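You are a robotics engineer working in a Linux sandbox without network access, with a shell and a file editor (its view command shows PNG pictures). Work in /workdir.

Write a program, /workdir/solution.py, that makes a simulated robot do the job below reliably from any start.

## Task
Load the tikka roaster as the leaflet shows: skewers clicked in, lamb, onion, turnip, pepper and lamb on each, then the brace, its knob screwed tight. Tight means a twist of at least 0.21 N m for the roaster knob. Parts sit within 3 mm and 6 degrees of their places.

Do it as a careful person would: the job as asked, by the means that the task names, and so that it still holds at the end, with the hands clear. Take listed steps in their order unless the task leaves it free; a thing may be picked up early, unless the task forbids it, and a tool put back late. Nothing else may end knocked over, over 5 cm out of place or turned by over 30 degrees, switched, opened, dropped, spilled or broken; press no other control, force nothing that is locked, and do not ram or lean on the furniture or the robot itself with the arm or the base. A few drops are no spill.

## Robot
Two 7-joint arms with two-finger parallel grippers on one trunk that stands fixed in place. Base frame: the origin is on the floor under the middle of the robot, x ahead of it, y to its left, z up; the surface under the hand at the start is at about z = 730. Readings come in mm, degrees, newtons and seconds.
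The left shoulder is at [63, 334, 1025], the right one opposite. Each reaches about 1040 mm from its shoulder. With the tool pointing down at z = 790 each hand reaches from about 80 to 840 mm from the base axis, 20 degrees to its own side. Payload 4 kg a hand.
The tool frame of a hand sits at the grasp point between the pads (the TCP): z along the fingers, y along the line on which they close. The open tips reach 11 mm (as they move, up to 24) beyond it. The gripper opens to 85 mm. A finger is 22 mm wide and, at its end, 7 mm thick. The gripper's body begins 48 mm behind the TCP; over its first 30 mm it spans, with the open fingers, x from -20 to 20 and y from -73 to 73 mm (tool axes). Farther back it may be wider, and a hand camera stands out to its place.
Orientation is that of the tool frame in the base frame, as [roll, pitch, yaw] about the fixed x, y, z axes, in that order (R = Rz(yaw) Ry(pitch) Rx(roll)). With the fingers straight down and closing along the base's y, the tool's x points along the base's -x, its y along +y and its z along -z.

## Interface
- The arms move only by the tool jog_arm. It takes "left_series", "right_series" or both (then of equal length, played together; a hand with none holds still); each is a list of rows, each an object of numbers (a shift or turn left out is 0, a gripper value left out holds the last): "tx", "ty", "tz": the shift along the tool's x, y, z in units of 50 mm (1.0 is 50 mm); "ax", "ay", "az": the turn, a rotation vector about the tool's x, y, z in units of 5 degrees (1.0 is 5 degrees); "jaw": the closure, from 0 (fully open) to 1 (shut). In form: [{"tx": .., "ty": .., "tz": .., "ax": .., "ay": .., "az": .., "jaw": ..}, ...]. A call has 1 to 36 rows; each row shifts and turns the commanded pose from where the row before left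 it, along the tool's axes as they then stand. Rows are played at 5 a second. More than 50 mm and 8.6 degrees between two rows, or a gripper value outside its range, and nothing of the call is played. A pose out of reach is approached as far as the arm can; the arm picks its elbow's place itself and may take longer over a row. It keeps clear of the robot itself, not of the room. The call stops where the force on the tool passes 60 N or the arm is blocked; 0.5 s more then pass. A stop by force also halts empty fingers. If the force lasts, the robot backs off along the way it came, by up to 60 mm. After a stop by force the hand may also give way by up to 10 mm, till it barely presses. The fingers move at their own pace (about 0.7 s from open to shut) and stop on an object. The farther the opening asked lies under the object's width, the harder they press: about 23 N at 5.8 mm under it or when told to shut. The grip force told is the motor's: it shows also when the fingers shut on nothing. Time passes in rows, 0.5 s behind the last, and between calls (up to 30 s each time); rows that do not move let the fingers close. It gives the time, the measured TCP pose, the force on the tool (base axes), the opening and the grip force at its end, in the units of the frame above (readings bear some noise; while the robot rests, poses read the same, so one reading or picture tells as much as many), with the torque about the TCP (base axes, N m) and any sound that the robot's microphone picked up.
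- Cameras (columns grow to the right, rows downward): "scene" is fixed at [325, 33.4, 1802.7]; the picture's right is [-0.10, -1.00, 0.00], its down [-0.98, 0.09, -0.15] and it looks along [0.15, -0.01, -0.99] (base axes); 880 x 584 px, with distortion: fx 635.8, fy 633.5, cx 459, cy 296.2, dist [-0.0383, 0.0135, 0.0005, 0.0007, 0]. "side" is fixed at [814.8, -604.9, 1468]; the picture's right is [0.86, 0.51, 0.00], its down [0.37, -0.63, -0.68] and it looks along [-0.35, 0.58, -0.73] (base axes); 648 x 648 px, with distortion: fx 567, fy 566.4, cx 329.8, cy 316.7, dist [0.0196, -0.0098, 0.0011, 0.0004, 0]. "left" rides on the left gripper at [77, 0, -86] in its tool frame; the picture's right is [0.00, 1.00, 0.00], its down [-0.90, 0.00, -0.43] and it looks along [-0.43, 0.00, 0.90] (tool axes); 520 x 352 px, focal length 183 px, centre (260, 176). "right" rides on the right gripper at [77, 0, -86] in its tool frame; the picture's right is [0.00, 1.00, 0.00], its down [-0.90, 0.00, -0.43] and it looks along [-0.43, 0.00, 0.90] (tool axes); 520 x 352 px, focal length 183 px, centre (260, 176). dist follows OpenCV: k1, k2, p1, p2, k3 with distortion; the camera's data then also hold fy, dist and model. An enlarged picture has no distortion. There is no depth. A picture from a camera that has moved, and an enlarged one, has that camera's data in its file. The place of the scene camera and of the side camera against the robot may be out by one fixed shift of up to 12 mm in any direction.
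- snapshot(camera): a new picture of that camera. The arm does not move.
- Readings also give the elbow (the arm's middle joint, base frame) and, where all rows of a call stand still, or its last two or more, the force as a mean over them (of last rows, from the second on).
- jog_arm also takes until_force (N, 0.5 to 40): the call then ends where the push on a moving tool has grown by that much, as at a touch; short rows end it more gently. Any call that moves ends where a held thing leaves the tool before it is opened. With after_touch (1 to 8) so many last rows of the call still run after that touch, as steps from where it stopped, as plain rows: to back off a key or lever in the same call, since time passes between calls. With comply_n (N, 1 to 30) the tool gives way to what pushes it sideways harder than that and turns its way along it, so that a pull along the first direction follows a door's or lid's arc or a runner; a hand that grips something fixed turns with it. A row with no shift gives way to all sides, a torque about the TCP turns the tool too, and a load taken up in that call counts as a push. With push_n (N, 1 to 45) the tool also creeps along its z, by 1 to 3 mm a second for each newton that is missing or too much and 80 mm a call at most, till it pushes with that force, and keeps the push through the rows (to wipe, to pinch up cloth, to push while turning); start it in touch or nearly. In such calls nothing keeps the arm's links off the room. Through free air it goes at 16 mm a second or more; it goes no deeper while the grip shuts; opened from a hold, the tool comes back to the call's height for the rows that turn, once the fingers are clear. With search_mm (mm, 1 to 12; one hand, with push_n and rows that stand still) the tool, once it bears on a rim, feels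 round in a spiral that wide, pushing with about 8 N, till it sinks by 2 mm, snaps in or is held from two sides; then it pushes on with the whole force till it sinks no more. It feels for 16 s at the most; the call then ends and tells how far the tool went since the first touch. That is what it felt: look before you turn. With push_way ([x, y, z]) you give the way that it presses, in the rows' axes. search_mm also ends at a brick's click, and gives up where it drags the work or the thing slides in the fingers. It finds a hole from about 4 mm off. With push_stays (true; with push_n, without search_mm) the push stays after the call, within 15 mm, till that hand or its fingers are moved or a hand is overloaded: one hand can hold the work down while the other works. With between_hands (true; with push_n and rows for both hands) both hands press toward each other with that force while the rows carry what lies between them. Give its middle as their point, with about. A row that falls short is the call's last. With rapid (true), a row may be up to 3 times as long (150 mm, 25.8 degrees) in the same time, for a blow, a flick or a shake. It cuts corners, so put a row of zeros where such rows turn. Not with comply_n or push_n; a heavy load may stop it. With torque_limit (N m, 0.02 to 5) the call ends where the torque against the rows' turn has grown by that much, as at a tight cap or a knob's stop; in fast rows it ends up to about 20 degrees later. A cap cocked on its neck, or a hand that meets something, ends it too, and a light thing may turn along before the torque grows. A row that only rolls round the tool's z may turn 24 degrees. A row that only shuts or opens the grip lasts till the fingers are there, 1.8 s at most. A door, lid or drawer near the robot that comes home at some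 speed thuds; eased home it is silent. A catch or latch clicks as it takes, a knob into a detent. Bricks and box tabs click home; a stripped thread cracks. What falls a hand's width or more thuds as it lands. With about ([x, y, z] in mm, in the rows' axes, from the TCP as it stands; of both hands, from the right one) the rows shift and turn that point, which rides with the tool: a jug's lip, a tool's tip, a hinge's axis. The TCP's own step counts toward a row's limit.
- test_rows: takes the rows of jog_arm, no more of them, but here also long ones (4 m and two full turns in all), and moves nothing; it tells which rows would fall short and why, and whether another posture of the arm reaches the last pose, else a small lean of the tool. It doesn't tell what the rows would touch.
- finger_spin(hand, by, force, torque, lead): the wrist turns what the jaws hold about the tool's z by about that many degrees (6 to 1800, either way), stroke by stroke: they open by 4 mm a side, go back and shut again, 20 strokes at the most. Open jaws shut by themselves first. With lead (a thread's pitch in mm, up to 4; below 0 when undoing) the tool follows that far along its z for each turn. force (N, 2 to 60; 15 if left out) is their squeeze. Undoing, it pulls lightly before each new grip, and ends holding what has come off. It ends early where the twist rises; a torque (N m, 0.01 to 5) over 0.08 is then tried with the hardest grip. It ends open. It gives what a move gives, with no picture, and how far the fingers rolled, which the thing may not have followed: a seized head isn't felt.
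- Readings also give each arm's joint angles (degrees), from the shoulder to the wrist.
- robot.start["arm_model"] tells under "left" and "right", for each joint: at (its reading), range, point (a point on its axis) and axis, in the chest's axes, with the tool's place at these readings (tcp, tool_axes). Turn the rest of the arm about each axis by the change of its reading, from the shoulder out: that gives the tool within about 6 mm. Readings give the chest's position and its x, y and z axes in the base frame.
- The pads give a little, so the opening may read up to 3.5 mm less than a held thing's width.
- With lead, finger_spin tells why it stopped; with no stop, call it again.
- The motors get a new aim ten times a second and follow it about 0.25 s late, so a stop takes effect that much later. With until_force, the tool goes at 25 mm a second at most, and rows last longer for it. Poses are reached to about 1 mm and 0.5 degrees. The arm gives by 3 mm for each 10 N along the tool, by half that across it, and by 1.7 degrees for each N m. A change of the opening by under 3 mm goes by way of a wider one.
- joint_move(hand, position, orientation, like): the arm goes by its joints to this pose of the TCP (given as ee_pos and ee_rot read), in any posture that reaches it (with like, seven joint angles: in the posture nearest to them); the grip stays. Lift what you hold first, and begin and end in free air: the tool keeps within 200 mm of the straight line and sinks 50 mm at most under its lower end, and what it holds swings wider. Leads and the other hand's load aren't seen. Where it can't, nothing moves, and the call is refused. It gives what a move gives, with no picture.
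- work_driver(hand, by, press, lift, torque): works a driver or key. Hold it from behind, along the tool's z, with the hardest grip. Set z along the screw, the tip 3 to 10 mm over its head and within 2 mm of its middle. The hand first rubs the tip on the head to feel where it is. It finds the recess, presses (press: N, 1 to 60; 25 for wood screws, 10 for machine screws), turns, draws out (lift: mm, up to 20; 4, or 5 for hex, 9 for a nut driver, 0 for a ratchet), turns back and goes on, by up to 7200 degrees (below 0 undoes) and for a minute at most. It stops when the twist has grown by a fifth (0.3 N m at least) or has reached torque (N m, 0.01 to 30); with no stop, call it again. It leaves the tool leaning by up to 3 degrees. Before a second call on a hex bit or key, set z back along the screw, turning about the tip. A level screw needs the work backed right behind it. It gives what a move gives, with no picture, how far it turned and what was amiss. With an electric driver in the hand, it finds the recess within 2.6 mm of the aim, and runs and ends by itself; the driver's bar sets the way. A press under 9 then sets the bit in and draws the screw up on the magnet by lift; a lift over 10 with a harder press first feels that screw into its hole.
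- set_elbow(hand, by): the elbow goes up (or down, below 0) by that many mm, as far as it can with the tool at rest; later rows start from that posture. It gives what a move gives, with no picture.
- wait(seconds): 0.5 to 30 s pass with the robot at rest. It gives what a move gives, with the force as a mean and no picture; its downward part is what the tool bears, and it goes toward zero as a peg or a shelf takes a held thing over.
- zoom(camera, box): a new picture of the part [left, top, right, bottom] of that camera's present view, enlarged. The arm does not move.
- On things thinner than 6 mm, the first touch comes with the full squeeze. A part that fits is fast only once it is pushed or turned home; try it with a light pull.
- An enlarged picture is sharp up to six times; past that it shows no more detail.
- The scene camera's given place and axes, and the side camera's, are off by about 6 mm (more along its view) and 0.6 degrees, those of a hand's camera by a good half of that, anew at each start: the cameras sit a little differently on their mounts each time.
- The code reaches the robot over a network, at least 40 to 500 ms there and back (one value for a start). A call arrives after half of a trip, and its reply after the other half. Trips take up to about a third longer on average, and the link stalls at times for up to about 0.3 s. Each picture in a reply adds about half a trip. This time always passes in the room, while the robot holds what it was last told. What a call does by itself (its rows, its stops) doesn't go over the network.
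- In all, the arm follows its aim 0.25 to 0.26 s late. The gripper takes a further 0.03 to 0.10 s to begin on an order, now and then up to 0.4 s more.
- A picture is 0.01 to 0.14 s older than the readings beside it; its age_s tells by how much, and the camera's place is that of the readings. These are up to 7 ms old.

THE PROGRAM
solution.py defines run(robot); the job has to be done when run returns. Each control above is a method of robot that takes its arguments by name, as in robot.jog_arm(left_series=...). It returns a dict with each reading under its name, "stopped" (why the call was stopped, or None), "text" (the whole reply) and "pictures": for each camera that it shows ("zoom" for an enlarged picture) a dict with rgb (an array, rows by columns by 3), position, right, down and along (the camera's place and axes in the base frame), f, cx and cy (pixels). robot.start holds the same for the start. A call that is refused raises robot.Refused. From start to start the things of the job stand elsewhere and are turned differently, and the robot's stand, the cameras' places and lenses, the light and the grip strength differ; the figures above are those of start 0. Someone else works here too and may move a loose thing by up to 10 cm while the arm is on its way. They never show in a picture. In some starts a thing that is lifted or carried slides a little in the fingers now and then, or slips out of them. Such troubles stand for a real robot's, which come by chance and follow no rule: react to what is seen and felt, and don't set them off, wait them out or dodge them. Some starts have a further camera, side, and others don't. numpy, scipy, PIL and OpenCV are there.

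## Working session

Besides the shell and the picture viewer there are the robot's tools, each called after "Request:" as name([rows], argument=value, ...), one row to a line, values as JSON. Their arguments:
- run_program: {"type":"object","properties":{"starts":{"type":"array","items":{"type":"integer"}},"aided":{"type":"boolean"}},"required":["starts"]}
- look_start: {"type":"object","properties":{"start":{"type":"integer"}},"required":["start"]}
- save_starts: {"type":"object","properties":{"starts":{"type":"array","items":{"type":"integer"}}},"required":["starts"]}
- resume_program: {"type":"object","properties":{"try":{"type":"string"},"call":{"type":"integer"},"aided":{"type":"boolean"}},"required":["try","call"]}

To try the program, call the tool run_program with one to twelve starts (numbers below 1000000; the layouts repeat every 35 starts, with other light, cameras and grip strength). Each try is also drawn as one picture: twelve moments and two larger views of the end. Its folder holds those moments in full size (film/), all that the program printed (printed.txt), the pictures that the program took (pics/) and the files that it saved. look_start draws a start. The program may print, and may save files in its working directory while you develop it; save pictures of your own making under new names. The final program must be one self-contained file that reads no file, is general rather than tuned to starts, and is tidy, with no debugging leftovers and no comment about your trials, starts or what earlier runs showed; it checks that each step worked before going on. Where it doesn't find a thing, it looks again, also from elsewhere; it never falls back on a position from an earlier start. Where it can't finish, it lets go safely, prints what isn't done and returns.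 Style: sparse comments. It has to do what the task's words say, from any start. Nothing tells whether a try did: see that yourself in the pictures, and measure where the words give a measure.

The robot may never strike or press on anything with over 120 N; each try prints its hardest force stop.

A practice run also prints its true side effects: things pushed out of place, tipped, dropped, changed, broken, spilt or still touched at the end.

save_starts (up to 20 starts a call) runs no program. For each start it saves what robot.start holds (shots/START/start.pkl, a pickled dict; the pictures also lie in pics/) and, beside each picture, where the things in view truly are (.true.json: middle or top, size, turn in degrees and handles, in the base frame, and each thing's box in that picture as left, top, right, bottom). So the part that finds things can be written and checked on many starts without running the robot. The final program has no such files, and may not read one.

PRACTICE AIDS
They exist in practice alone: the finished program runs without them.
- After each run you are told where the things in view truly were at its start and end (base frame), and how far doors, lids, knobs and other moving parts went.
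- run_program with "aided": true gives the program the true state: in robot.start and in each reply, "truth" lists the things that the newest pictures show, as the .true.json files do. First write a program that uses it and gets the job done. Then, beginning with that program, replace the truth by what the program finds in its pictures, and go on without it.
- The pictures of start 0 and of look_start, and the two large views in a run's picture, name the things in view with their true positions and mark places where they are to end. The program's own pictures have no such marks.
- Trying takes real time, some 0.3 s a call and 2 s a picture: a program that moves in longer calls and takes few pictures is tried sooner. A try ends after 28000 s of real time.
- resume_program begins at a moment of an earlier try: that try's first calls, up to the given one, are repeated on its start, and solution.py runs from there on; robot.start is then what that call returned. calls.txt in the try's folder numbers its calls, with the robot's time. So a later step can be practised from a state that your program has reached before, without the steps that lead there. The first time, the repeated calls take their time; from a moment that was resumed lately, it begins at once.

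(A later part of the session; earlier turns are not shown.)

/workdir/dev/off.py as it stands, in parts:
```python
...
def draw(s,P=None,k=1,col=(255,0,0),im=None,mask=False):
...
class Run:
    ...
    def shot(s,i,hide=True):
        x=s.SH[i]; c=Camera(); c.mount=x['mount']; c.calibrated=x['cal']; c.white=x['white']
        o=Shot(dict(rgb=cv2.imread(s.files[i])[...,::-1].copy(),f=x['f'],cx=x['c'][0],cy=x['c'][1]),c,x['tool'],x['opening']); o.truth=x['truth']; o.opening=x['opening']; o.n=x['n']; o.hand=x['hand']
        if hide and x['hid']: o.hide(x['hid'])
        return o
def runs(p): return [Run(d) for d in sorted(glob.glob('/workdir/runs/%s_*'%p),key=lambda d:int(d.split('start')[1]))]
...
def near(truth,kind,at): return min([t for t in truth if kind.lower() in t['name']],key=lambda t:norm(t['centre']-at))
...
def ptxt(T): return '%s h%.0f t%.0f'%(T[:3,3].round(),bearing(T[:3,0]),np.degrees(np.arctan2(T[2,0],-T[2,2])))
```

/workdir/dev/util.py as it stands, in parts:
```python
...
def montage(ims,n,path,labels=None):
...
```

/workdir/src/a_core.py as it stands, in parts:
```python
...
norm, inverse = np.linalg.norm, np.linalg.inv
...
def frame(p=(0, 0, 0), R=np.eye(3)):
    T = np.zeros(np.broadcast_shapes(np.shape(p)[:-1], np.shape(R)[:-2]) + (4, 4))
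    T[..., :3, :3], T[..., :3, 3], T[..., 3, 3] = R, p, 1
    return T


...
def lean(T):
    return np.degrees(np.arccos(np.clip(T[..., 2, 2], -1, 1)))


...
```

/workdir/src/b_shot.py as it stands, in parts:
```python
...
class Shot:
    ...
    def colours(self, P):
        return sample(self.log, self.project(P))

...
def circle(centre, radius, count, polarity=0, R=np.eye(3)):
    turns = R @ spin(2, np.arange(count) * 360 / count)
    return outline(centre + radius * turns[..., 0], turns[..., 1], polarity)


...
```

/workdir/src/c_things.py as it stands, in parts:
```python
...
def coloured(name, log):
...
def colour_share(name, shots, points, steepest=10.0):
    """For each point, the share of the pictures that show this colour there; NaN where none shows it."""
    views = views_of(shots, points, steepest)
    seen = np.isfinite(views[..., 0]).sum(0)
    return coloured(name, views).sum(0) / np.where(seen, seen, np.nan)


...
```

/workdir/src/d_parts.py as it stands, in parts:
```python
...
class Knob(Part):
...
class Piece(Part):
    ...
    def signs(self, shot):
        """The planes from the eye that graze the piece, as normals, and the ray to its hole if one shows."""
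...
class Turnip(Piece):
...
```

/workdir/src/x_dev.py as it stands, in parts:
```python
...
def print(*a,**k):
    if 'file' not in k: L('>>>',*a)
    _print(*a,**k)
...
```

```bash
cd /workdir; awk '$1>650' runs/018_start24/log.txt | cut -c1-260| grep -E "CHOOSE|locate|stock" | head -30; grep stock runs/018_start24/log.txt | head -1 | cut -c1-500; cat > dev/s10.py <<'E'
from off import *
ims=[]
for name,idx in (('018_18',(173,174)),('018_26',(173,174))):
    r=Run(name)
    for i in idx:
        s=r.shot(i); e=[e for e in r.EV if e['name']=='locate' and i in e['shots']][0]
        k=Knob(e['after'])
        ims.append(draw(s,np.vstack([circle(k.at,rr,36)[:,:3] for rr in (10,24)]),0.8))
        print(name,i,[np.nanmean(colour_share("black", [s], circle(k.at, radius, 36)[:, :3])) for radius in (10, 24)], np.nanmean(s.colours(circle(k.at,10,36)[:,:3]),0),np.nanmean(s.colours(circle(k.at,24,36)[:,:3]),0))
r=Run('018_24')
for i in (94,99): ims.append(draw(r.shot(i),None,0.8))
montage(ims,2,'/workdir/v/a.png') 
E
cat dev/util.py | head -30
```

```text
 650.8  375   locate turnip True [387.  -70.1 740.5] d [ 1.  -2.1  0. ] lean 0 ['m0.37 l4'] err [ 1.  -1.1  0.5] tilt 0 pic 113
 655.7  378   locate turnip True [386.3 -69.3 740.5] d [-0.7  0.8  0. ] lean 0 ['m0.53 l8'] err [ 0.3 -0.3  0.5] tilt 0 pic 114
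 716.5  424 stock tur[740  84]1.2 tur[ 636 -384]0.6 tur[ 766 -386]0.8 tur[ 718 -374]0.9 tur[ 674 -376]0.8 pep[ 558 -296]0.1 pep[376  30]0.2 pep[ 400 -246]0.2 lam[370 124]0.3 lam[384 312]0.3 lam[302 322]0.4 bra[742 318]0.0 kno[830 352]0.0
 716.5  424 CHOOSE turnip [ 636. -384.  744.] doubt 0.59 lean 34 left 9
 739.8  432   locate turnip False [ 636. -384.  744.] d [0. 0. 0.] lean 34 [] err [  33. -411.  -72.] tilt 0 pic 133
 739.8  434 CHOOSE turnip [ 766. -386.  744.] doubt 0.76 lean 57 left 9
 750.4  440   locate turnip False [ 754.1 -359.2  819.1] d [-11.9  26.8  75.1] lean 73 ['m11.97 l73'] err [ 151.1 -386.2    3.1] tilt 0 pic 138
 775.2  463 stock tur[740  84]1.0 tur[ 640 -388]0.8 tur[ 760 -390]0.7 tur[ 696 -382]0.9 pep[376  30]0.2 pep[ 400 -246]0.1 pep[ 562 -294]0.2 lam[372 124]0.4 lam[384 314]0.3 lam[302 324]0.5 lam[ 700 -346]0.9 lam[ 626 -338]1.0 lam[ 656 -344]1.3 bra[742 318]0.0 kn
 775.2  463 CHOOSE turnip [ 760. -390.  744.] doubt 0.73 lean 61 left 9
 797.6  471   locate turnip False [ 740.9 -346.3  816.5] d [-19.1  43.7  72.5] lean 67 ['m12.39 l67'] err [ 137.9 -373.3    0.5] tilt 0 pic 155
 824.6  494 stock tur[ 770 -388]0.6 tur[ 642 -386]0.7 tur[ 672 -382]0.9 tur[ 730 -382]0.9 pep[376  32]0.2 pep[ 400 -246]0.1 pep[ 560 -292]0.1 lam[370 124]0.6 lam[384 314]0.4 lam[304 324]0.3 bra[742 318]0.0 kno[830 356]0.0
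 824.6  494 CHOOSE turnip [ 770. -388.  744.] doubt 0.64 lean 43 left 9
 851.9  502   locate turnip False [ 738.5 -380.3  800.9] d [-31.5   7.7  56.9] lean 64 ['m12.19 l64'] err [ 135.5 -407.3  -15.1] tilt 0 pic 172
 851.9  504 CHOOSE turnip [ 642. -386.  744.] doubt 0.71 lean 41 left 9
 860.5  509   locate turnip False [ 631.  -353.5  818.4] d [-11.   32.5  74.4] lean 33 ['m12.25 l33'] err [  28.  -380.5    2.4] tilt 0 pic 177
 887.8  532 stock tur[ 636 -386]0.7 tur[ 766 -388]0.8 tur[ 702 -380]1.0 tur[ 666 -380]1.0 pep[376  30]0.1 pep[ 400 -250]0.1 pep[ 560 -292]0.2 lam[370 124]0.5 lam[384 314]0.3 lam[302 322]0.4 lam[ 656 -336]1.4 bra[742 320]0.0 kno[828 352]0.0
 887.8  532 CHOOSE turnip [ 636. -386.  744.] doubt 0.69 lean 45 left 9
 911.6  540   locate turnip False [ 653.7 -389.4  772.2] d [17.7 -3.4 28.2] lean 90 ['m8.50 l90'] err [  50.7 -416.4  -43.8] tilt 0 pic 194
 935.9  564 stock tur[740  84]1.0 tur[ 638 -384]0.6 tur[ 770 -384]0.7 tur[ 720 -374]1.0 tur[ 690 -376]0.9 pep[ 560 -296]0.1 pep[376  30]0.2 pep[ 400 -246]0.2 lam[370 124]0.3 lam[384 312]0.2 lam[302 322]0.3 bra[742 318]0.0 kno[830 350]0.0
 935.9  564 CHOOSE turnip [ 638. -384.  744.] doubt 0.57 lean 60 left 9
 960.8  572   locate turnip False [ 648.2 -398.4  749. ] d [ 10.2 -14.4   5. ] lean 53 ['m4.77 l53'] err [  45.2 -425.4  -67. ] tilt 0 pic 211
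 960.8  574 CHOOSE turnip [ 770. -384.  744.] doubt 0.69 lean 77 left 9
 971.1  580   locate turnip False [ 749.7 -366.6  775.4] d [-20.3  17.4  31.4] lean 48 ['m9.53 l48'] err [ 146.7 -393.6  -40.6] tilt 0 pic 216
 996.1  603 stock tur[738  84]0.8 tur[ 642 -388]0.5 tur[ 758 -388]0.8 tur[ 684 -382]0.9 pep[376  30]0.1 pep[ 400 -248]0.1 pep[ 564 -296]0.1 lam[370 124]0.3 lam[384 314]0.3 lam[302 324]0.5 lam[ 702 -344]0.8 lam[ 618 -336]0.8 lam[ 654 -342]0.9 bra[742 318]0.0 kn
 996.1  603 CHOOSE turnip [ 642. -388.  744.] doubt 0.54 lean 30 left 9
1018.9  611   locate turnip False [ 658.5 -398.4  778.5] d [ 16.5 -10.4  34.5] lean 75 ['m9.04 l75'] err [  55.5 -425.4  -37.5] tilt 0 pic 233
1018.9  613 CHOOSE turnip [738.  84. 744.] doubt 0.75 lean 32 left 9
1031.1  619   locate turnip False [728.2  69.5 769.8] d [ -9.8 -14.5  25.8] lean 5 ['m5.24 l5'] err [-11.8 -15.5  29.8] tilt 0 pic 238
1055.5  641 stock tur[ 770 -388]0.6 tur[ 640 -388]0.7 tur[ 726 -382]0.9 tur[ 674 -384]0.8 pep[376  30]0.2 pep[ 400 -246]0.1 pep[ 562 -294]0.1 lam[370 124]0.5 lam[384 314]0.4 lam[304 324]0.4 bra[742 318]0.0 kno[830 354]0.0 kno[ 470 -354]0.6
1055.5  641 CHOOSE turnip [ 770. -388.  744.] doubt 0.60 lean 41 left 9
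  82.1   48 stock ske[ 723 -244]0.0 ske[ 720 -194]0.0 ske[ 717 -144]0.0 lam[608 358]0.3 lam[598 440]0.1 lam[370 124]0.4 lam[384 312]0.4 lam[504 236]0.5 lam[302 322]0.4 oni[ 536 -238]0.1 oni[628 -74]0.2 oni[ 594 -164]0.1 tur[386 -68]0.4 tur[ 652 -276]0.2 tur[738  84]0.9 tur[ 636 -386]0.7 tur[ 768 -390]0.8 tur[ 722 -380]1.0 tur[ 666 -380]0.9 pep[376  30]0.2 pep[ 560 -292]0.1 pep[ 400 -250]0.1 bra[742 318]0.0 kno[828 352]0.0
import numpy as np, cv2, pickle, json
from PIL import Image
def load(i): return pickle.load(open(f'/workdir/shots/{i}/start.pkl','rb'))
def truth(i): return json.load(open(f'/workdir/shots/{i}/pics/000_scene.true.json'))['things']
def project(c,P):
    P=np.asarray(P,float); d=P-np.asarray(c['position'])
    z=d@np.asarray(c['along']); x=d@np.asarray(c['right'])/z; y=d@np.asarray(c['down'])/z
    if c.get('dist') is not None:
        k1,k2,p1,p2,k3=c['dist']; r=x*x+y*y; g=1+k1*r+k2*r*r+k3*r**3
        x,y=x*g+2*p1*x*y+p2*(r+2*x*x), y*g+p1*(r+2*y*y)+2*p2*x*y
    return np.stack([c['f']*x+c['cx'],c.get('fy',c['f'])*y+c['cy']],-1)
def ortho(c,z,x0,x1,y0,y1,s):
    xs=np.arange(x1,x0,-s); ys=np.arange(y1,y0,-s)
    X,Y=np.meshgrid(xs,ys,indexing='ij')
    uv=project(c,np.stack([X,Y,np.full_like(X,z)],-1)).astype(np.float32)-0.5
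    return cv2.remap(c['rgb'],uv[...,0],uv[...,1],cv2.INTER_CUBIC)
def loadpic(p):
    p=p.replace('.png','').replace('.json','')
    c=json.load(open(p+'.json')); 
    for k in ('position','right','down','along'): c[k]=np.array(c[k])
    c['rgb']=np.array(Image.open(p+'.png').convert('RGB')); return c
def montage(ims,n,path,labels=None):
    h=max(i.shape[0] for i in ims); w=max(i.shape[1] for i in ims)
    M=np.zeros((h*((len(ims)+n-1)//n),w*n,3),np.uint8)
    for k,i in enumerate(ims):
        i=np.ascontiguousarray(i).copy()
        if i.ndim==2: i=np.dstack([i]*3)
        if labels is not None: cv2.putText(i,str(labels[k]),(3,14),0,0.5,(255,255,0),1)
        M[k//n*h:k//n*h+i.shape[0],k%n*w:k%n*w+i.shape[1]]=i
    Image.fromarray(M).save(path,quality=90)
```

```bash
cd /workdir/dev; export OMP_NUM_THREADS=1 OPENBLAS_NUM_THREADS=1; cat >> s10.py <<'E'
ims=[draw(r.shot(i),None,0.8) for i in (1,2,4,5)]
for i in (237,238): ims.append(draw(r.shot(i),None,0.8))
montage(ims,2,'/workdir/v/b.png') 
E
python s10.py
```

```text
Traceback (most recent call last):
  File "/workdir/dev/s10.py", line 6, in <module>
    s=r.shot(i); e=[e for e in r.EV if e['name']=='locate' and i in e['shots']][0]
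                   ~~~~~~~~~~~~~~~~~~~~~~~~~~~~~~~~~~~~~~~~~~~~~~~~~~~~~~~~~~~~^^^
IndexError: list index out of range
```

View /workdir/v/a.png

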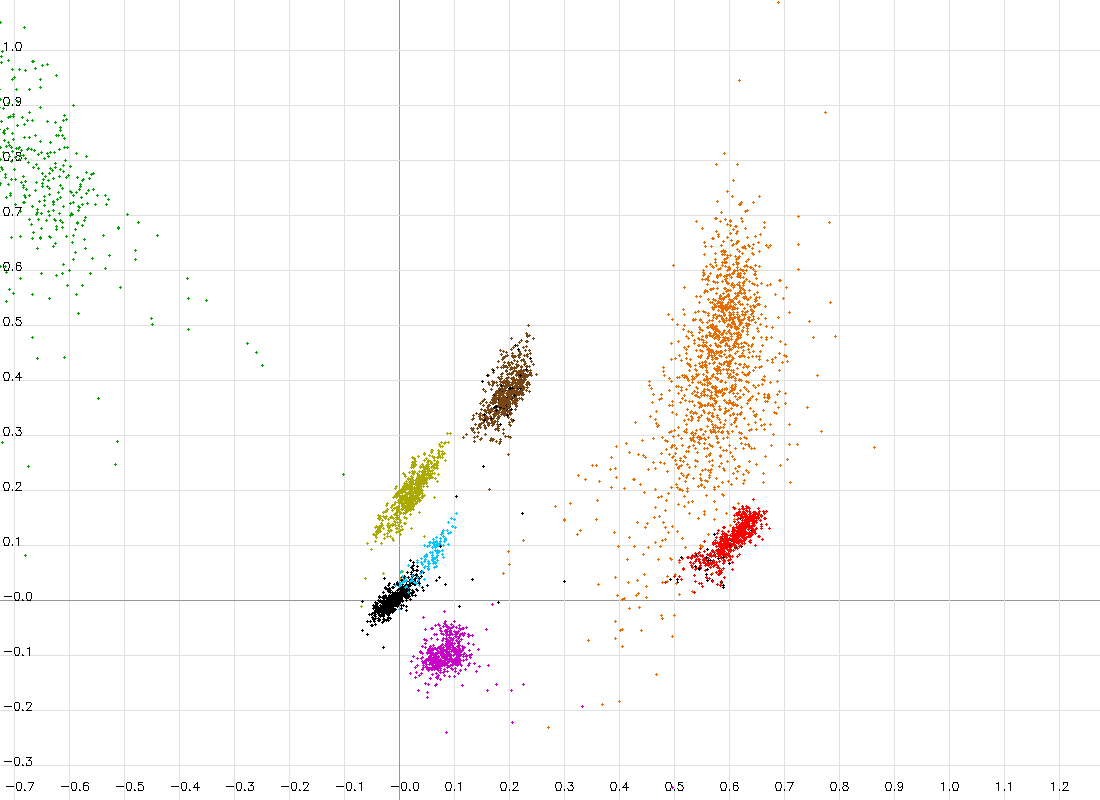

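View /workdir/v/b.png

```text
The path /workdir/v/b.png does not exist. Please provide a valid path.
```

```bash
cd /workdir/dev; export OMP_NUM_THREADS=1 OPENBLAS_NUM_THREADS=1; sed -i 's/(173,174)/(172,174)/g' s10.py; python s10.py
```

```text
018_18 172 [np.float64(1.0), np.float64(1.0)] [-1.7  -1.68 -1.62] [-0.88 -0.86 -0.83]
018_18 174 [np.float64(1.0), np.float64(1.0)] [-1.73 -1.71 -1.65] [-0.93 -0.9  -0.87]
018_26 172 [np.float64(1.0), np.float64(0.4444444444444444)] [-1.55 -1.56 -1.56] [-0.64 -0.65 -0.69]
018_26 174 [np.float64(1.0), np.float64(0.6111111111111112)] [-1.59 -1.59 -1.58] [-0.69 -0.7  -0.73]
```

View /workdir/v/a.png

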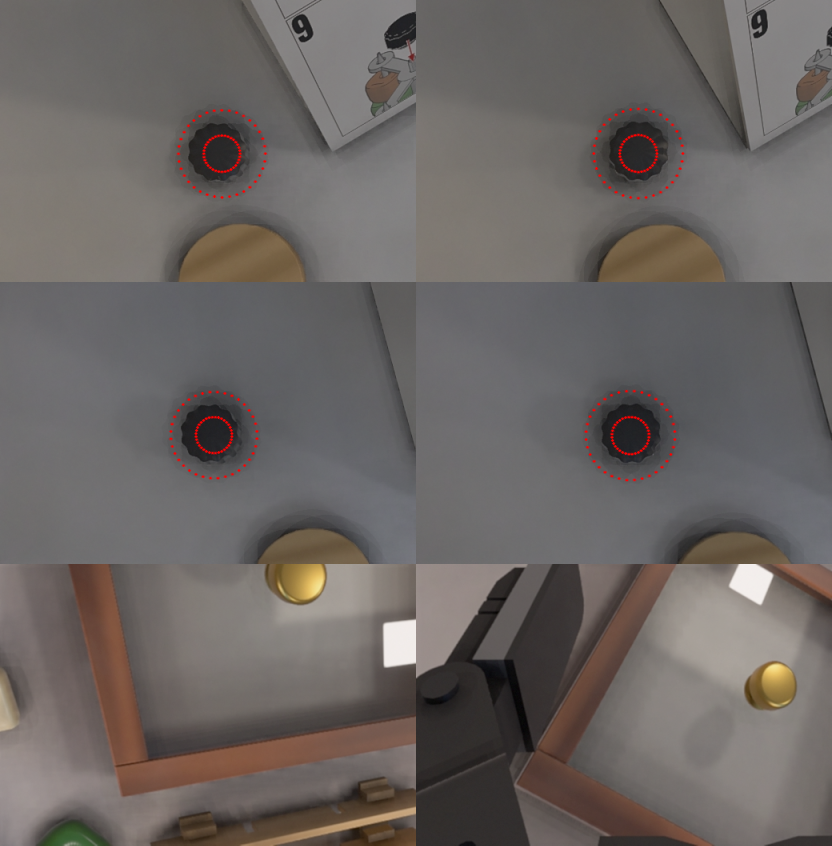

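View /workdir/v/b.png

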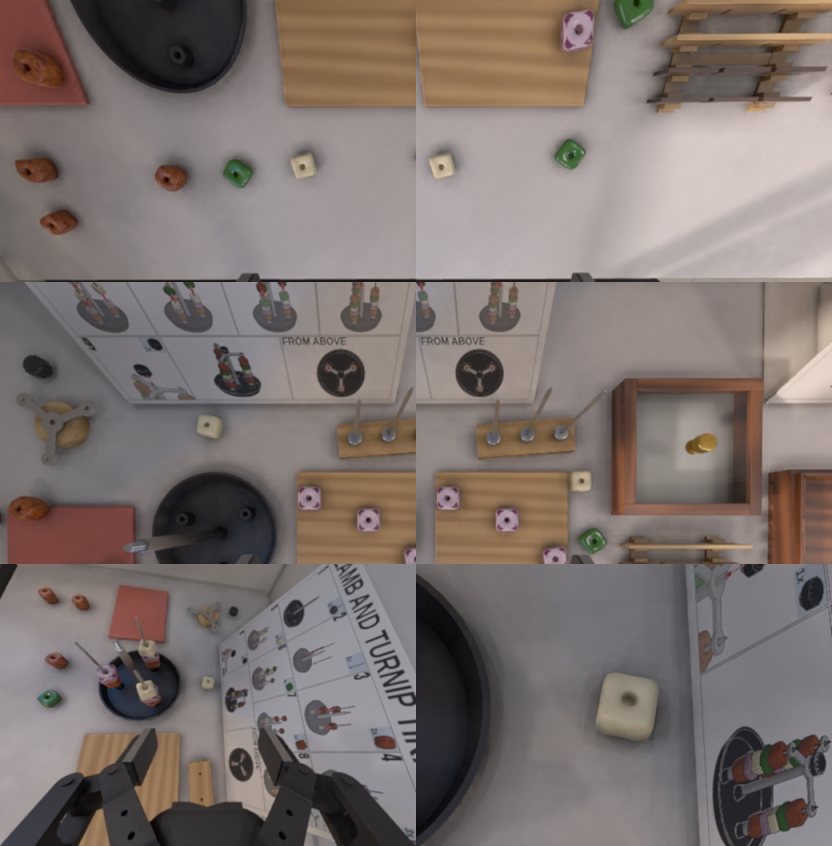

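```bash
cd /workdir/dev; export OMP_NUM_THREADS=1 OPENBLAS_NUM_THREADS=1; cat > s11.py <<'E'
from off import *
def feat(log):
    red, yellow, light = log[..., 0] - log[..., 1], log[..., 1] - log[..., 2], log.mean(-1)
    return np.array([red,yellow,yellow-1.2*red,light])
r=Run('018_24')
for i in (4,236,238):
    s=r.shot(i); at=np.array([740,85,750.])
    for name,P in (('top',circle(at,9,24)[:,:3]),('ring',circle(at*[1,1,0]+[0,0,730],32,24)[:,:3])):
        f=feat(s.colours(P)); print(i,name,np.nanpercentile(f,[10,50,90],axis=1).T.ravel())
s=r.shot(94); f=feat(s.log[60:200,200:330].reshape(-1,3));print('glass',np.nanpercentile(f,[10,50,90],axis=1).T.ravel())
t=Turnip(frame([738,84,744.]))
for i in (236,238):
    s=r.shot(i); n,h=t.signs(s); print(len(n),h)
ims=[]
for i in (236,238):
    s=r.shot(i); im=draw(s); im[coloured('turnip',s.log)]+=np.uint8([80,0,0]); ims.append(im)
montage(ims,2,'/workdir/v/a.png')
E
python s11.py
```

```text
4 top [-0.07 -0.05 -0.03  0.14  0.15  0.16  0.2   0.21  0.22 -0.1  -0.08 -0.05]
4 ring [-0.11 -0.09 -0.05 -0.05 -0.03  0.02  0.06  0.08  0.09 -0.56 -0.26 -0.2 ]
236 top [-0.06 -0.05 -0.03  0.13  0.15  0.16  0.2   0.21  0.22 -0.04 -0.02  0.  ]
236 ring [-0.12 -0.1  -0.05 -0.05 -0.04  0.02  0.07  0.08  0.09 -0.46 -0.28 -0.17]
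238 top [-0.07 -0.05 -0.04  0.13  0.14  0.15  0.2   0.21  0.22 -0.11 -0.08 -0.06]
238 ring [-0.12 -0.1  -0.06 -0.05 -0.03  0.01  0.06  0.08  0.09 -0.53 -0.31 -0.21]
glass [-0.07 -0.05 -0.03  0.03  0.04  0.05  0.08  0.1   0.13 -0.45 -0.28 -0.16]
30 [ 0.33  0.42 -0.85]
30 [ 0.15  0.44 -0.89]
```

View /workdir/v/a.png

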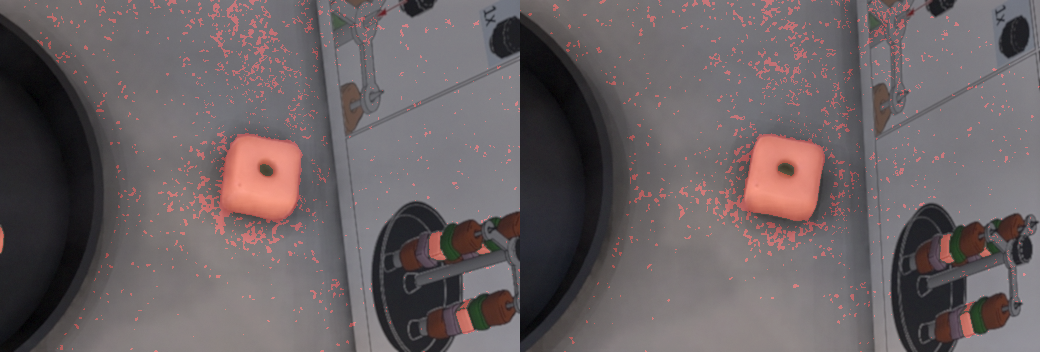

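```bash
cd /workdir/dev; export OMP_NUM_THREADS=1 OPENBLAS_NUM_THREADS=1; cat > s12.py <<'E'
from off import *
r=Run('018_10')
for c in r.CALLS:
    if 127<=c[0]<=131: print(c[0],c[2],len(c[3].get('right_series',[])),ptxt(c[3]['cmd']),ptxt(c[3]['tool']),np.round(c[4]['right_joint angles']),c[4]['right_force'],c[4]['t'])
print(open('/workdir/runs/018_start10/calls.txt').read().splitlines()[127:132])
r=Run('018_16')
ims=[draw(r.shot(i),None,1) for i in (40,42,45,48)]
montage(ims,2,'/workdir/v/a.png')
E
python s12.py | cut -c1-900; cd ..; for s in 18:455:480 25:440:520 29:340:360; do IFS=: read a b c <<< $s; awk -v b=$b -v c=$c '$1>b && $1<c' runs/018_start$a/log.txt | grep -vE "swing|roaster q|picking" | cut -c1-200; echo; done
```

```text
127 jog_arm 2 [605. 174. 906.] h61 t30 [605. 176. 906.] h61 t30 [ 31.  49. -14.  66.  -2.  38.  24.] [-0.2, -0.7, -0.8] 228.7
128 jog_arm 26 [605. 174. 870.] h61 t30 [604. 176. 881.] h60 t31 [ 32.  50. -14.  69.  -2.  33.  24.] [-1.8, 0.7, 10.6] 234.6
129 jog_arm 2 [605. 174. 870.] h61 t30 [604. 176. 881.] h60 t30 [ 32.  50. -14.  69.  -2.  33.  24.] [-0.7, -0.8, 0.4] 236.4
130 jog_arm 8 [ 605.  175. 1043.] h61 t30 [ 604.  176. 1040.] h60 t30 [ 33.  43. -13.  52.  -1.  57.  21.] [0.0, 0.3, -0.1] 238.8
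131 joint_move 0 [ 420. -210. 1010.] h0 t0 [ 420. -210. 1010.] h0 t-0 [-22.  20. -54.  98.  17.  71. -36.] [0.4, 0.6, 0.3] 242.5
['128 234.6 s jog_arm', '129 236.4 s jog_arm', '130 238.8 s jog_arm', '131 242.5 s joint_move', '132 243.4 s jog_arm']
 465.3  215    jog_arm | stopped in row 13 (left hand): touch [555.6 130.3 909.8] F [ 0.5 -0.6 -0.7]
 465.3  215   enter lamb True l [556.5 130.  789.8] h15 t30 want 0 got 120.0 side [ 0.3 -0.6] [-0.9  0.3] F [ 0.5 -0.6 -0.7] sq 11
 466.9  216    jog_arm heard: thud | None [555.6 130.3 909.8] F [-0.7  0.8  0.7]
 472.3  220   confirm lamb True [0.82] pic 67
 472.3  220 CHOOSE onion [ 512. -246.  747.] doubt 0.08 lean 0 left 14

 441.8  215   follow lamb  d [0. 0. 0.] turn [0. 0. 0.] [0.38] err [-0.8  0.9  1.6] tilt 19 pic 64
 451.1  222    jog_arm | stopped in row 5 (left hand): touch [590.6 132.6 923.6] F [0.  1.2 0.5]
 451.1  222   enter lamb False l [590.7 132.3 787. ] h-42 t40 want 16 got 136.6 side [-0.2 -0.2] [-0.1  0.3] F [0.  1.2 0.5] sq 12
 451.1  222 >>> The lamb didn't go in; looking again.
 464.6  232    jog_arm | stopped in row 5 (left hand): touch [591.3 133.5 923.3] F [0.  1.1 0.5]
 464.6  232   enter lamb False l [590.5 132.5 787. ] h-42 t40 want 16 got 136.3 side [ 0.8 -0.1] [0.8 1. ] F [0.  1.1 0.5] sq 12
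 464.6  232 >>> The lamb didn't go in; looking again.
 469.4  236   follow lamb  d [0. 0. 0.] turn [0. 0. 0.] [0.38] err [-1.3  1.7  1.1] tilt 19 pic 69
 478.4  243    jog_arm | stopped in row 4 (left hand): touch [591.  132.3 923.4] F [-0.9 -0.1  0.7]
 478.4  243   enter lamb False l [590.6 132.5 787. ] h-42 t40 want 16 got 136.4 side [-0.   0.3] [ 0.4 -0.2] F [-0.9 -0.1  0.7] sq 11
 478.4  243 >>> The lamb didn't go in; looking again.
 483.2  247   follow lamb  d [0. 0. 0.] turn [0. 0. 0.] [0.33] err [-0.9  0.7  2.1] tilt 19 pic 72
 489.9  252    jog_arm | stopped in row 4 (left hand): touch [593.6 131.  924.2] F [-0.2  0.2  0.3]
 489.9  252   enter lamb False l [592.4 131.1 787. ] h-42 t40 want 16 got 137.2 side [-0.5 -0.1] [ 1.2 -0.1] F [-0.2  0.2  0.3] sq 12
 489.9  252 >>> The lamb didn't go in; looking again.
 494.8  256   follow lamb  d [0. 0. 0.] turn [0. 0. 0.] [0.38] err [-1.   1.4  1.9] tilt 18 pic 75
 505.7  263    jog_arm | stopped in row 13 (left hand): touch [588.1 135.4 905.7] F [-0.1  1.4 -0.6]
 505.7  263   enter lamb True l [588.7 134.4 787. ] h-42 t40 want 16 got 118.7 side [0.3 0.8] [-0.6  1. ] F [-0.1  1.4 -0.6] sq 12
 507.1  264    jog_arm heard: thud | None [588.1 135.4 905.8] F [-0.3  0.6  0.4]
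 512.2  268   confirm lamb True [0.75] pic 78
 512.2  268 CHOOSE onion [ 772. -272.  738.] doubt 0.06 lean 0 left 14

 343.3  206   follow lamb  d [0. 0. 0.] turn [0. 0. 0.] [0.74] err [0.8 0.5 0.4] tilt 0 pic 64
 351.5  211   enter lamb True l [593.4 123.4 790.1] h45 t22 want 81 got 80.9 side [-0.3 -0.3] [-0.8 -0.3] F [ 0.2  0.2 -0.5] sq 12
 352.7  212    jog_arm heard: thud | None [592.7 123.  871. ] F [-0.1 -0.1  0.4]
 357.8  216   confirm lamb True [0.8] pic 67
 357.8  216 CHOOSE onion [ 386. -276.  738.] doubt 0.07 lean 0 left 14
```

View /workdir/v/a.png

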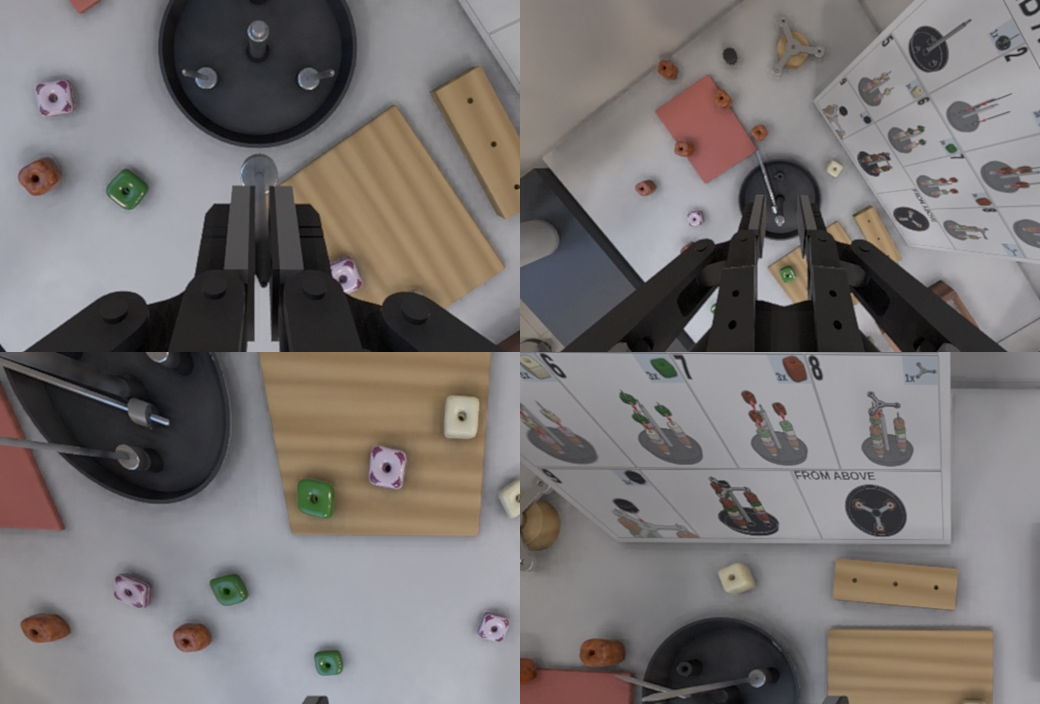

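```bash
cd /workdir; for s in 18:420:460 25:400:442; do IFS=: read a b c <<< $s; awk -v b=$b -v c=$c '$1>b && $1<c' runs/018_start$a/log.txt | grep -vE "swing|roaster q" | cut -c1-200; echo; done; echo; grep -h -A4 -E "picking.*skew -?[1-9]" runs/018_*/log.txt | grep -E "grasp" -B3 | grep -E "picking|grasp" | cut -c1-150; echo; grep -h "follow" runs/018_*/log.txt | grep -E "SLID|tilt [4-9]|tilt [1-9][0-9]" | cut -c1-170
```

```text
 427.9  197   locate lamb True [381.4 340.5 743. ] d [-2.6  0.5  0. ] lean 0 ['m0.56 l11'] err [-0.6 -0.5  0. ] tilt 0 pic 62
 427.9  197   picking lamb cost 1.90 l [382.2 339.6 757. ] h133 t30 open 49 held [-6.  -0.  12.7] skew -0  2.4s
 434.7  200   locate lamb True [381.3 340.5 743. ] d [-0.1  0.1  0. ] lean 0 ['m0.72 l4'] err [-0.7 -0.5  0. ] tilt 0 pic 63
 434.7  200   picking lamb cost 1.06 l [382.1 339.7 757. ] h133 t30 open 49 held [-6.   0.  12.7] skew 0  2.7s
 443.1  203   at grip off [0.2 0.7 0.2]
 445.1  204   grasp lamb w 31.7 F 12.3 force [-0.5  0.   0.2]
 453.3  208   follow lamb  d [0. 0. 0.] turn [0. 0. 0.] [0.71] err [0.8 0.2 0.1] tilt 1 pic 64

 400.4  201   locate lamb True [537.9 391.4 757.8] d [-2.1 -4.6 14.8] lean 9 ['m0.84 l9'] err [ 0.9 -0.6  5.8] tilt 0 pic 62
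 400.4  201   picking lamb cost 2.05 l [537.  390.5 769. ] h153 t23 open 49 held [-4.7  0.  10.3] skew 0  1.7s
 409.9  205   locate lamb True [537.3 392.2 755.2] d [-0.5  0.8 -2.6] lean 19 ['m0.87 l19'] err [0.3 0.2 3.2] tilt 0 pic 63
 409.9  205   picking lamb cost 3.05 l [537.2 391.5 767.6] h156 t21 open 49 held [-4.3  0.  11.6] skew 0  4.7s
 420.9  209   at grip off [ 0.9 -0.   0. ]
 424.0  211   grasp lamb w 31.5 F 11.5 force [-0.3 -0.8 -0.4]
 441.8  215   follow lamb  d [0. 0. 0.] turn [0. 0. 0.] [0.38] err [-0.8  0.9  1.6] tilt 19 pic 64


 373.3  171   picking lamb cost 3.97 l [705.5 402.1 756.9] h52 t30 open 51 held [-6.  -0.  12.6] skew -15  8.6s
 388.0  176   grasp lamb w 33.7 F 11.3 force [ 1.2 -0.4 -0.1]
 322.8  168   picking lamb cost 6.26 l [729.  438.7 765.7] h66 t30 open 53 held [-6.   0.  22.7] skew 30  5.2s
 337.3  174   grasp lamb w 35.1 F 10.5 force [0.2 0.5 0.5]
 603.1  320   picking turnip cost 3.06 r [ 875.5 -258.   755.9] h42 t40 open 53 held [-6.   0.  15.1] skew -30  5.3s
 617.8  324   grasp turnip w 37.4 F 9.1 force [ 0.8 -0.2  1.5]
 358.3  191   picking lamb cost 3.23 l [654.7 438.6 756.7] h83 t30 open 53 held [-6.   0.  12.3] skew -30  8.0s
 370.4  196   grasp lamb w 35.1 F 8.7 force [0.3 0.5 0.1]
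1058.4  595   picking lamb cost 3.12 l [737.4 124.1 756.7] h45 t22 open 53 held [-4.5 -0.  13. ] skew 30  6.2s
1073.5  600   grasp lamb w 34.7 F 9.3 force [ 0.  -0.3  2.6]
 379.6  228   picking onion cost 2.88 r [ 842.4 -269.5  756.1] h40 t30 open 57 held [-6.   0.  17.4] skew -30  8.0s
 390.7  232   grasp onion w 41.1 F 10.9 force [-0.1 -0.2  0. ]

 310.5  147   follow lamb  d [0. 0. 0.] turn [0. 0. 0.] [0.69] err [ 0.  -0.1  0.2] tilt 178 pic 48
 599.2  295   follow onion  d [0. 0. 0.] turn [0. 0. 0.] [0.5] err [-0.7 -0.9  2. ] tilt 14 pic 88
1120.2  587   follow brace SLID d [1.  0.2 0.7] turn [ 0.2  0.7 -0.3] [0.85]  pic 168
 737.2  357   follow turnip SLID d [-1.5  0.2 -0.8] turn [ 0.1  0.7 -0.2] [0.88] err [0.4 0.1 0.5] tilt 1 pic 104
 788.0  386   follow turnip  d [0. 0. 0.] turn [0. 0. 0.] [0.87] err [ 0.7  0.1 -0.1] tilt 5 pic 112
1121.3  573   follow lamb SLID d [ 1.5 -0.2  0.3] turn [-0.6  0.4  0.4] [0.6] err [ 0.1 -0.7  1.7] tilt 4 pic 160
1171.1  603   follow brace SLID d [ 0.5 -0.3  1.4] turn [-0.2  1.8  0.2] [0.86]  pic 168
 374.5  223   follow lamb SLID d [-1.5 -0.2 -0.8] turn [-0.2  0.6 -0.2] [0.88] err [-0.5  0.5  0.1] tilt 0 pic 69
 916.1  603   follow brace SLID d [-0.   0.   0.9] turn [ 0.1  1.  -0. ] [0.86]  pic 173
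 441.8  215   follow lamb  d [0. 0. 0.] turn [0. 0. 0.] [0.38] err [-0.8  0.9  1.6] tilt 19 pic 64
 469.4  236   follow lamb  d [0. 0. 0.] turn [0. 0. 0.] [0.38] err [-1.3  1.7  1.1] tilt 19 pic 69
 483.2  247   follow lamb  d [0. 0. 0.] turn [0. 0. 0.] [0.33] err [-0.9  0.7  2.1] tilt 19 pic 72
 494.8  256   follow lamb  d [0. 0. 0.] turn [0. 0. 0.] [0.38] err [-1.   1.4  1.9] tilt 18 pic 75
 714.8  378   follow turnip  d [0. 0. 0.] turn [0. 0. 0.] [0.79] err [-0.6  0.2 -0.5] tilt 180 pic 107
1168.0  652   follow brace SLID d [-0.1 -0.   0.4] turn [ 0.2 -0.5  0.3] [0.79]  pic 179
1080.0  598   follow brace SLID d [ 0.3 -0.2  0.6] turn [-0.2  0.1 -0.1] [0.85]  pic 168
 566.1  349   follow turnip  d [0. 0. 0.] turn [0. 0. 0.] [0.7] err [ 0.3  0.  -0.9] tilt 180 pic 104
 929.6  604   follow brace SLID d [-0.  -0.3  0.9] turn [0.1 0.4 0.2] [0.8]  pic 168
1126.3  634   follow brace SLID d [ 1.  -0.2  0.9] turn [0.4 1.1 0.2] [0.8]  pic 173
 895.5  586   follow brace SLID d [0.3 0.2 0.7] turn [ 0.2  1.1 -0.1] [0.9]  pic 168
```

```bash
cd /workdir/dev; export OMP_NUM_THREADS=1 OPENBLAS_NUM_THREADS=1; cat > s13.py <<'E'
from off import *
# recorded final locate errors
rows=[]
for r in runs('018')+runs('017'):
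    for e in r.EV:
        if e['name']=='locate' and e['kind'] in('Lamb','Onion','Turnip','Pepper') and len(e['shots'])>=3:
            T=r.SH[e['shots'][-1]]['truth']; t=near(T,e['kind'],e['after'][:3,3]); d=e['after'][:3,3]-t['centre']
            tl=min(t['tilt'],180-t['tilt']); rows.append((norm(d[:2]),d[2],lean(e['after'])-tl))
            if norm(d[:2])>1.6 or abs(d[2])>1.5 or abs(lean(e['after'])-tl)>5 or not e['res']: print(r.d[-11:],e['kind'],e['res'],e['shots'],t['centre'],d,'lean %.0f true %d'%(lean(e['after']),t['tilt']))
rows=np.abs(rows); print(len(rows),np.percentile(rows,[50,90,99],axis=0))
r=Run('018_25'); ims=[]
e=[e for e in r.EV if e['name']=='locate' and e['shots'][-1]==63][0]
for i in e['shots']:
    s=r.shot(i); im=draw(s); ims.append(im.copy()); im[coloured('lamb',s.log)]+=np.uint8([0,80,0]); ims.append(im)
ims=[cv2.resize(i,None,fx=.7,fy=.7) for i in ims[::2]+ims[1::2]]
montage(ims,3,'/workdir/v/a.png')
E
python s13.py
```

```text
/018_start1 Onion True [84, 86, 87] [523.0, -250.0, 747.0] [-0.28  0.19  1.72] lean 14 true 0
018_start24 Turnip False [97, 99, 100] [654.0, -276.0, 740.0] [123.9  -89.15 133.47] lean 64 true 0
018_start25 Lamb True [60, 62, 63] [537.0, 392.0, 752.0] [0.35 0.16 3.21] lean 19 true 0
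017_start21 Lamb True [159, 161, 162] [426.0, -8.0, 743.0] [-0.89 -1.41  0.  ] lean 0 true 0
267 [[0.55 0.   0.  ]
 [1.01 0.5  0.  ]
 [1.46 1.38 5.99]]
```

View /workdir/v/a.png

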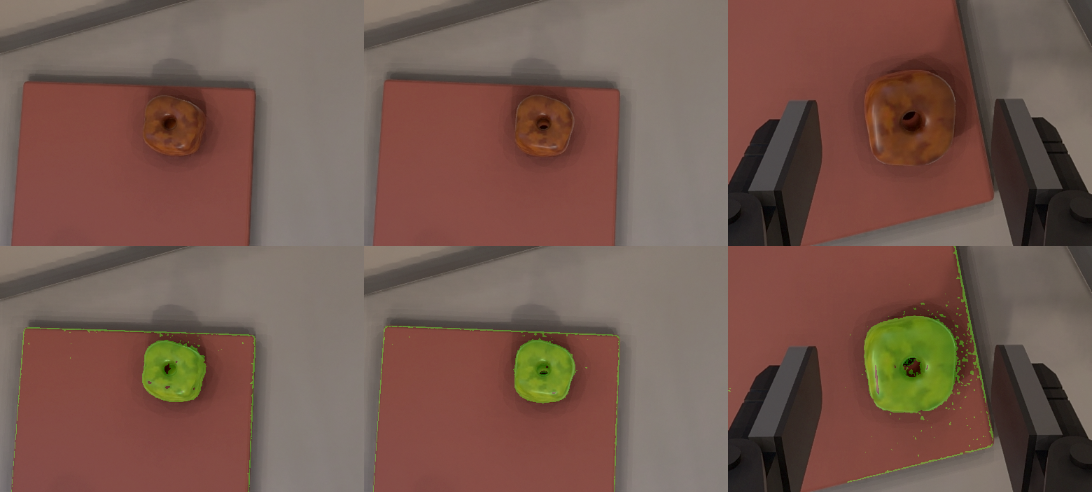

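```bash
cd /workdir; grep -H -B3 "left the tool" runs/01[5-8]_*/log.txt | grep -E "left the tool|grasp|swing" | cut -c1-200; echo; for d in runs/01[5-8]_*; do echo -n "${d#runs/}:$(grep -c ' grasp ' $d/log.txt) "; done; echo; grep -H -B12 "left the tool" runs/01[5-8]_*/log.txt | grep " grasp " | cut -c1-120; grep -h -i -E "slid|slip" runs/018_*/printed.txt | head
```

```text
runs/016_start3/log.txt: 281.4  171    jog_arm | stopped in row 1 (left hand): the held thing left the tool [673.8 430.2 755. ] F [ 1.3 -0.4  0.8]
runs/016_start3/log.txt- 412.6  254   grasp brace w 12.2 F 45.0 force [0.1 0.  4.1]
runs/016_start3/log.txt: 415.2  255    jog_arm heard: thud | stopped in row 9 (left hand): the held thing left the tool [720.4 314.9 973.8] F [ 0.9 -0.1 -0.1]
runs/016_start7/log.txt: 320.9  176    jog_arm | stopped in row 1 (left hand): the held thing left the tool [656.2 438.  757.8] F [ 0.  -0.2 -0.2]
runs/017_start13/log.txt: 213.0  133    jog_arm | stopped in row 1 (right hand): the held thing left the tool [517.2 327.5 765.7] F [-0.6 -0.5  0.1]
runs/017_start24/log.txt:1934.3 1368    jog_arm | stopped in row 1 (right hand): the held thing left the tool [337.6 -32.  757.8] F [ 1.3 -0.1 -0.9]
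runs/018_start16/log.txt- 205.4  119   swing r [ 537.     3.4 1085.3] h54 t20 dq 26 off 1 dt 3.0
runs/018_start16/log.txt: 208.1  122    jog_arm heard: thud | stopped in row 7 (right hand): the held thing left the tool [ 617.9  118.7 1047.1] F [ 0.8  0.8 -3.1]

015_start13:0 015_start16:0 015_start3:0 015_start7:0 016_start3:8 016_start7:8 017_start10:3 017_start13:23 017_start16:21 017_start18:32 017_start21:17 017_start24:25 017_start25:4 017_start26:9 017_start29:0 017_start3:18 017_start7:3 017_start8:6 018_start1:21 018_start10:3 018_start16:3 018_start18:19 018_start21:21 018_start24:11 018_start25:21 018_start26:19 018_start29:21 018_start3:21 018_start7:20 018_start8:20 
runs/016_start3/log.txt- 412.6  254   grasp brace w 12.2 F 45.0 force [0.1 0.  4.1]
runs/018_start16/log.txt- 199.7  116   grasp skewer w 4.7 F 31.3 force [ 0.  -0.9  0.8]
```

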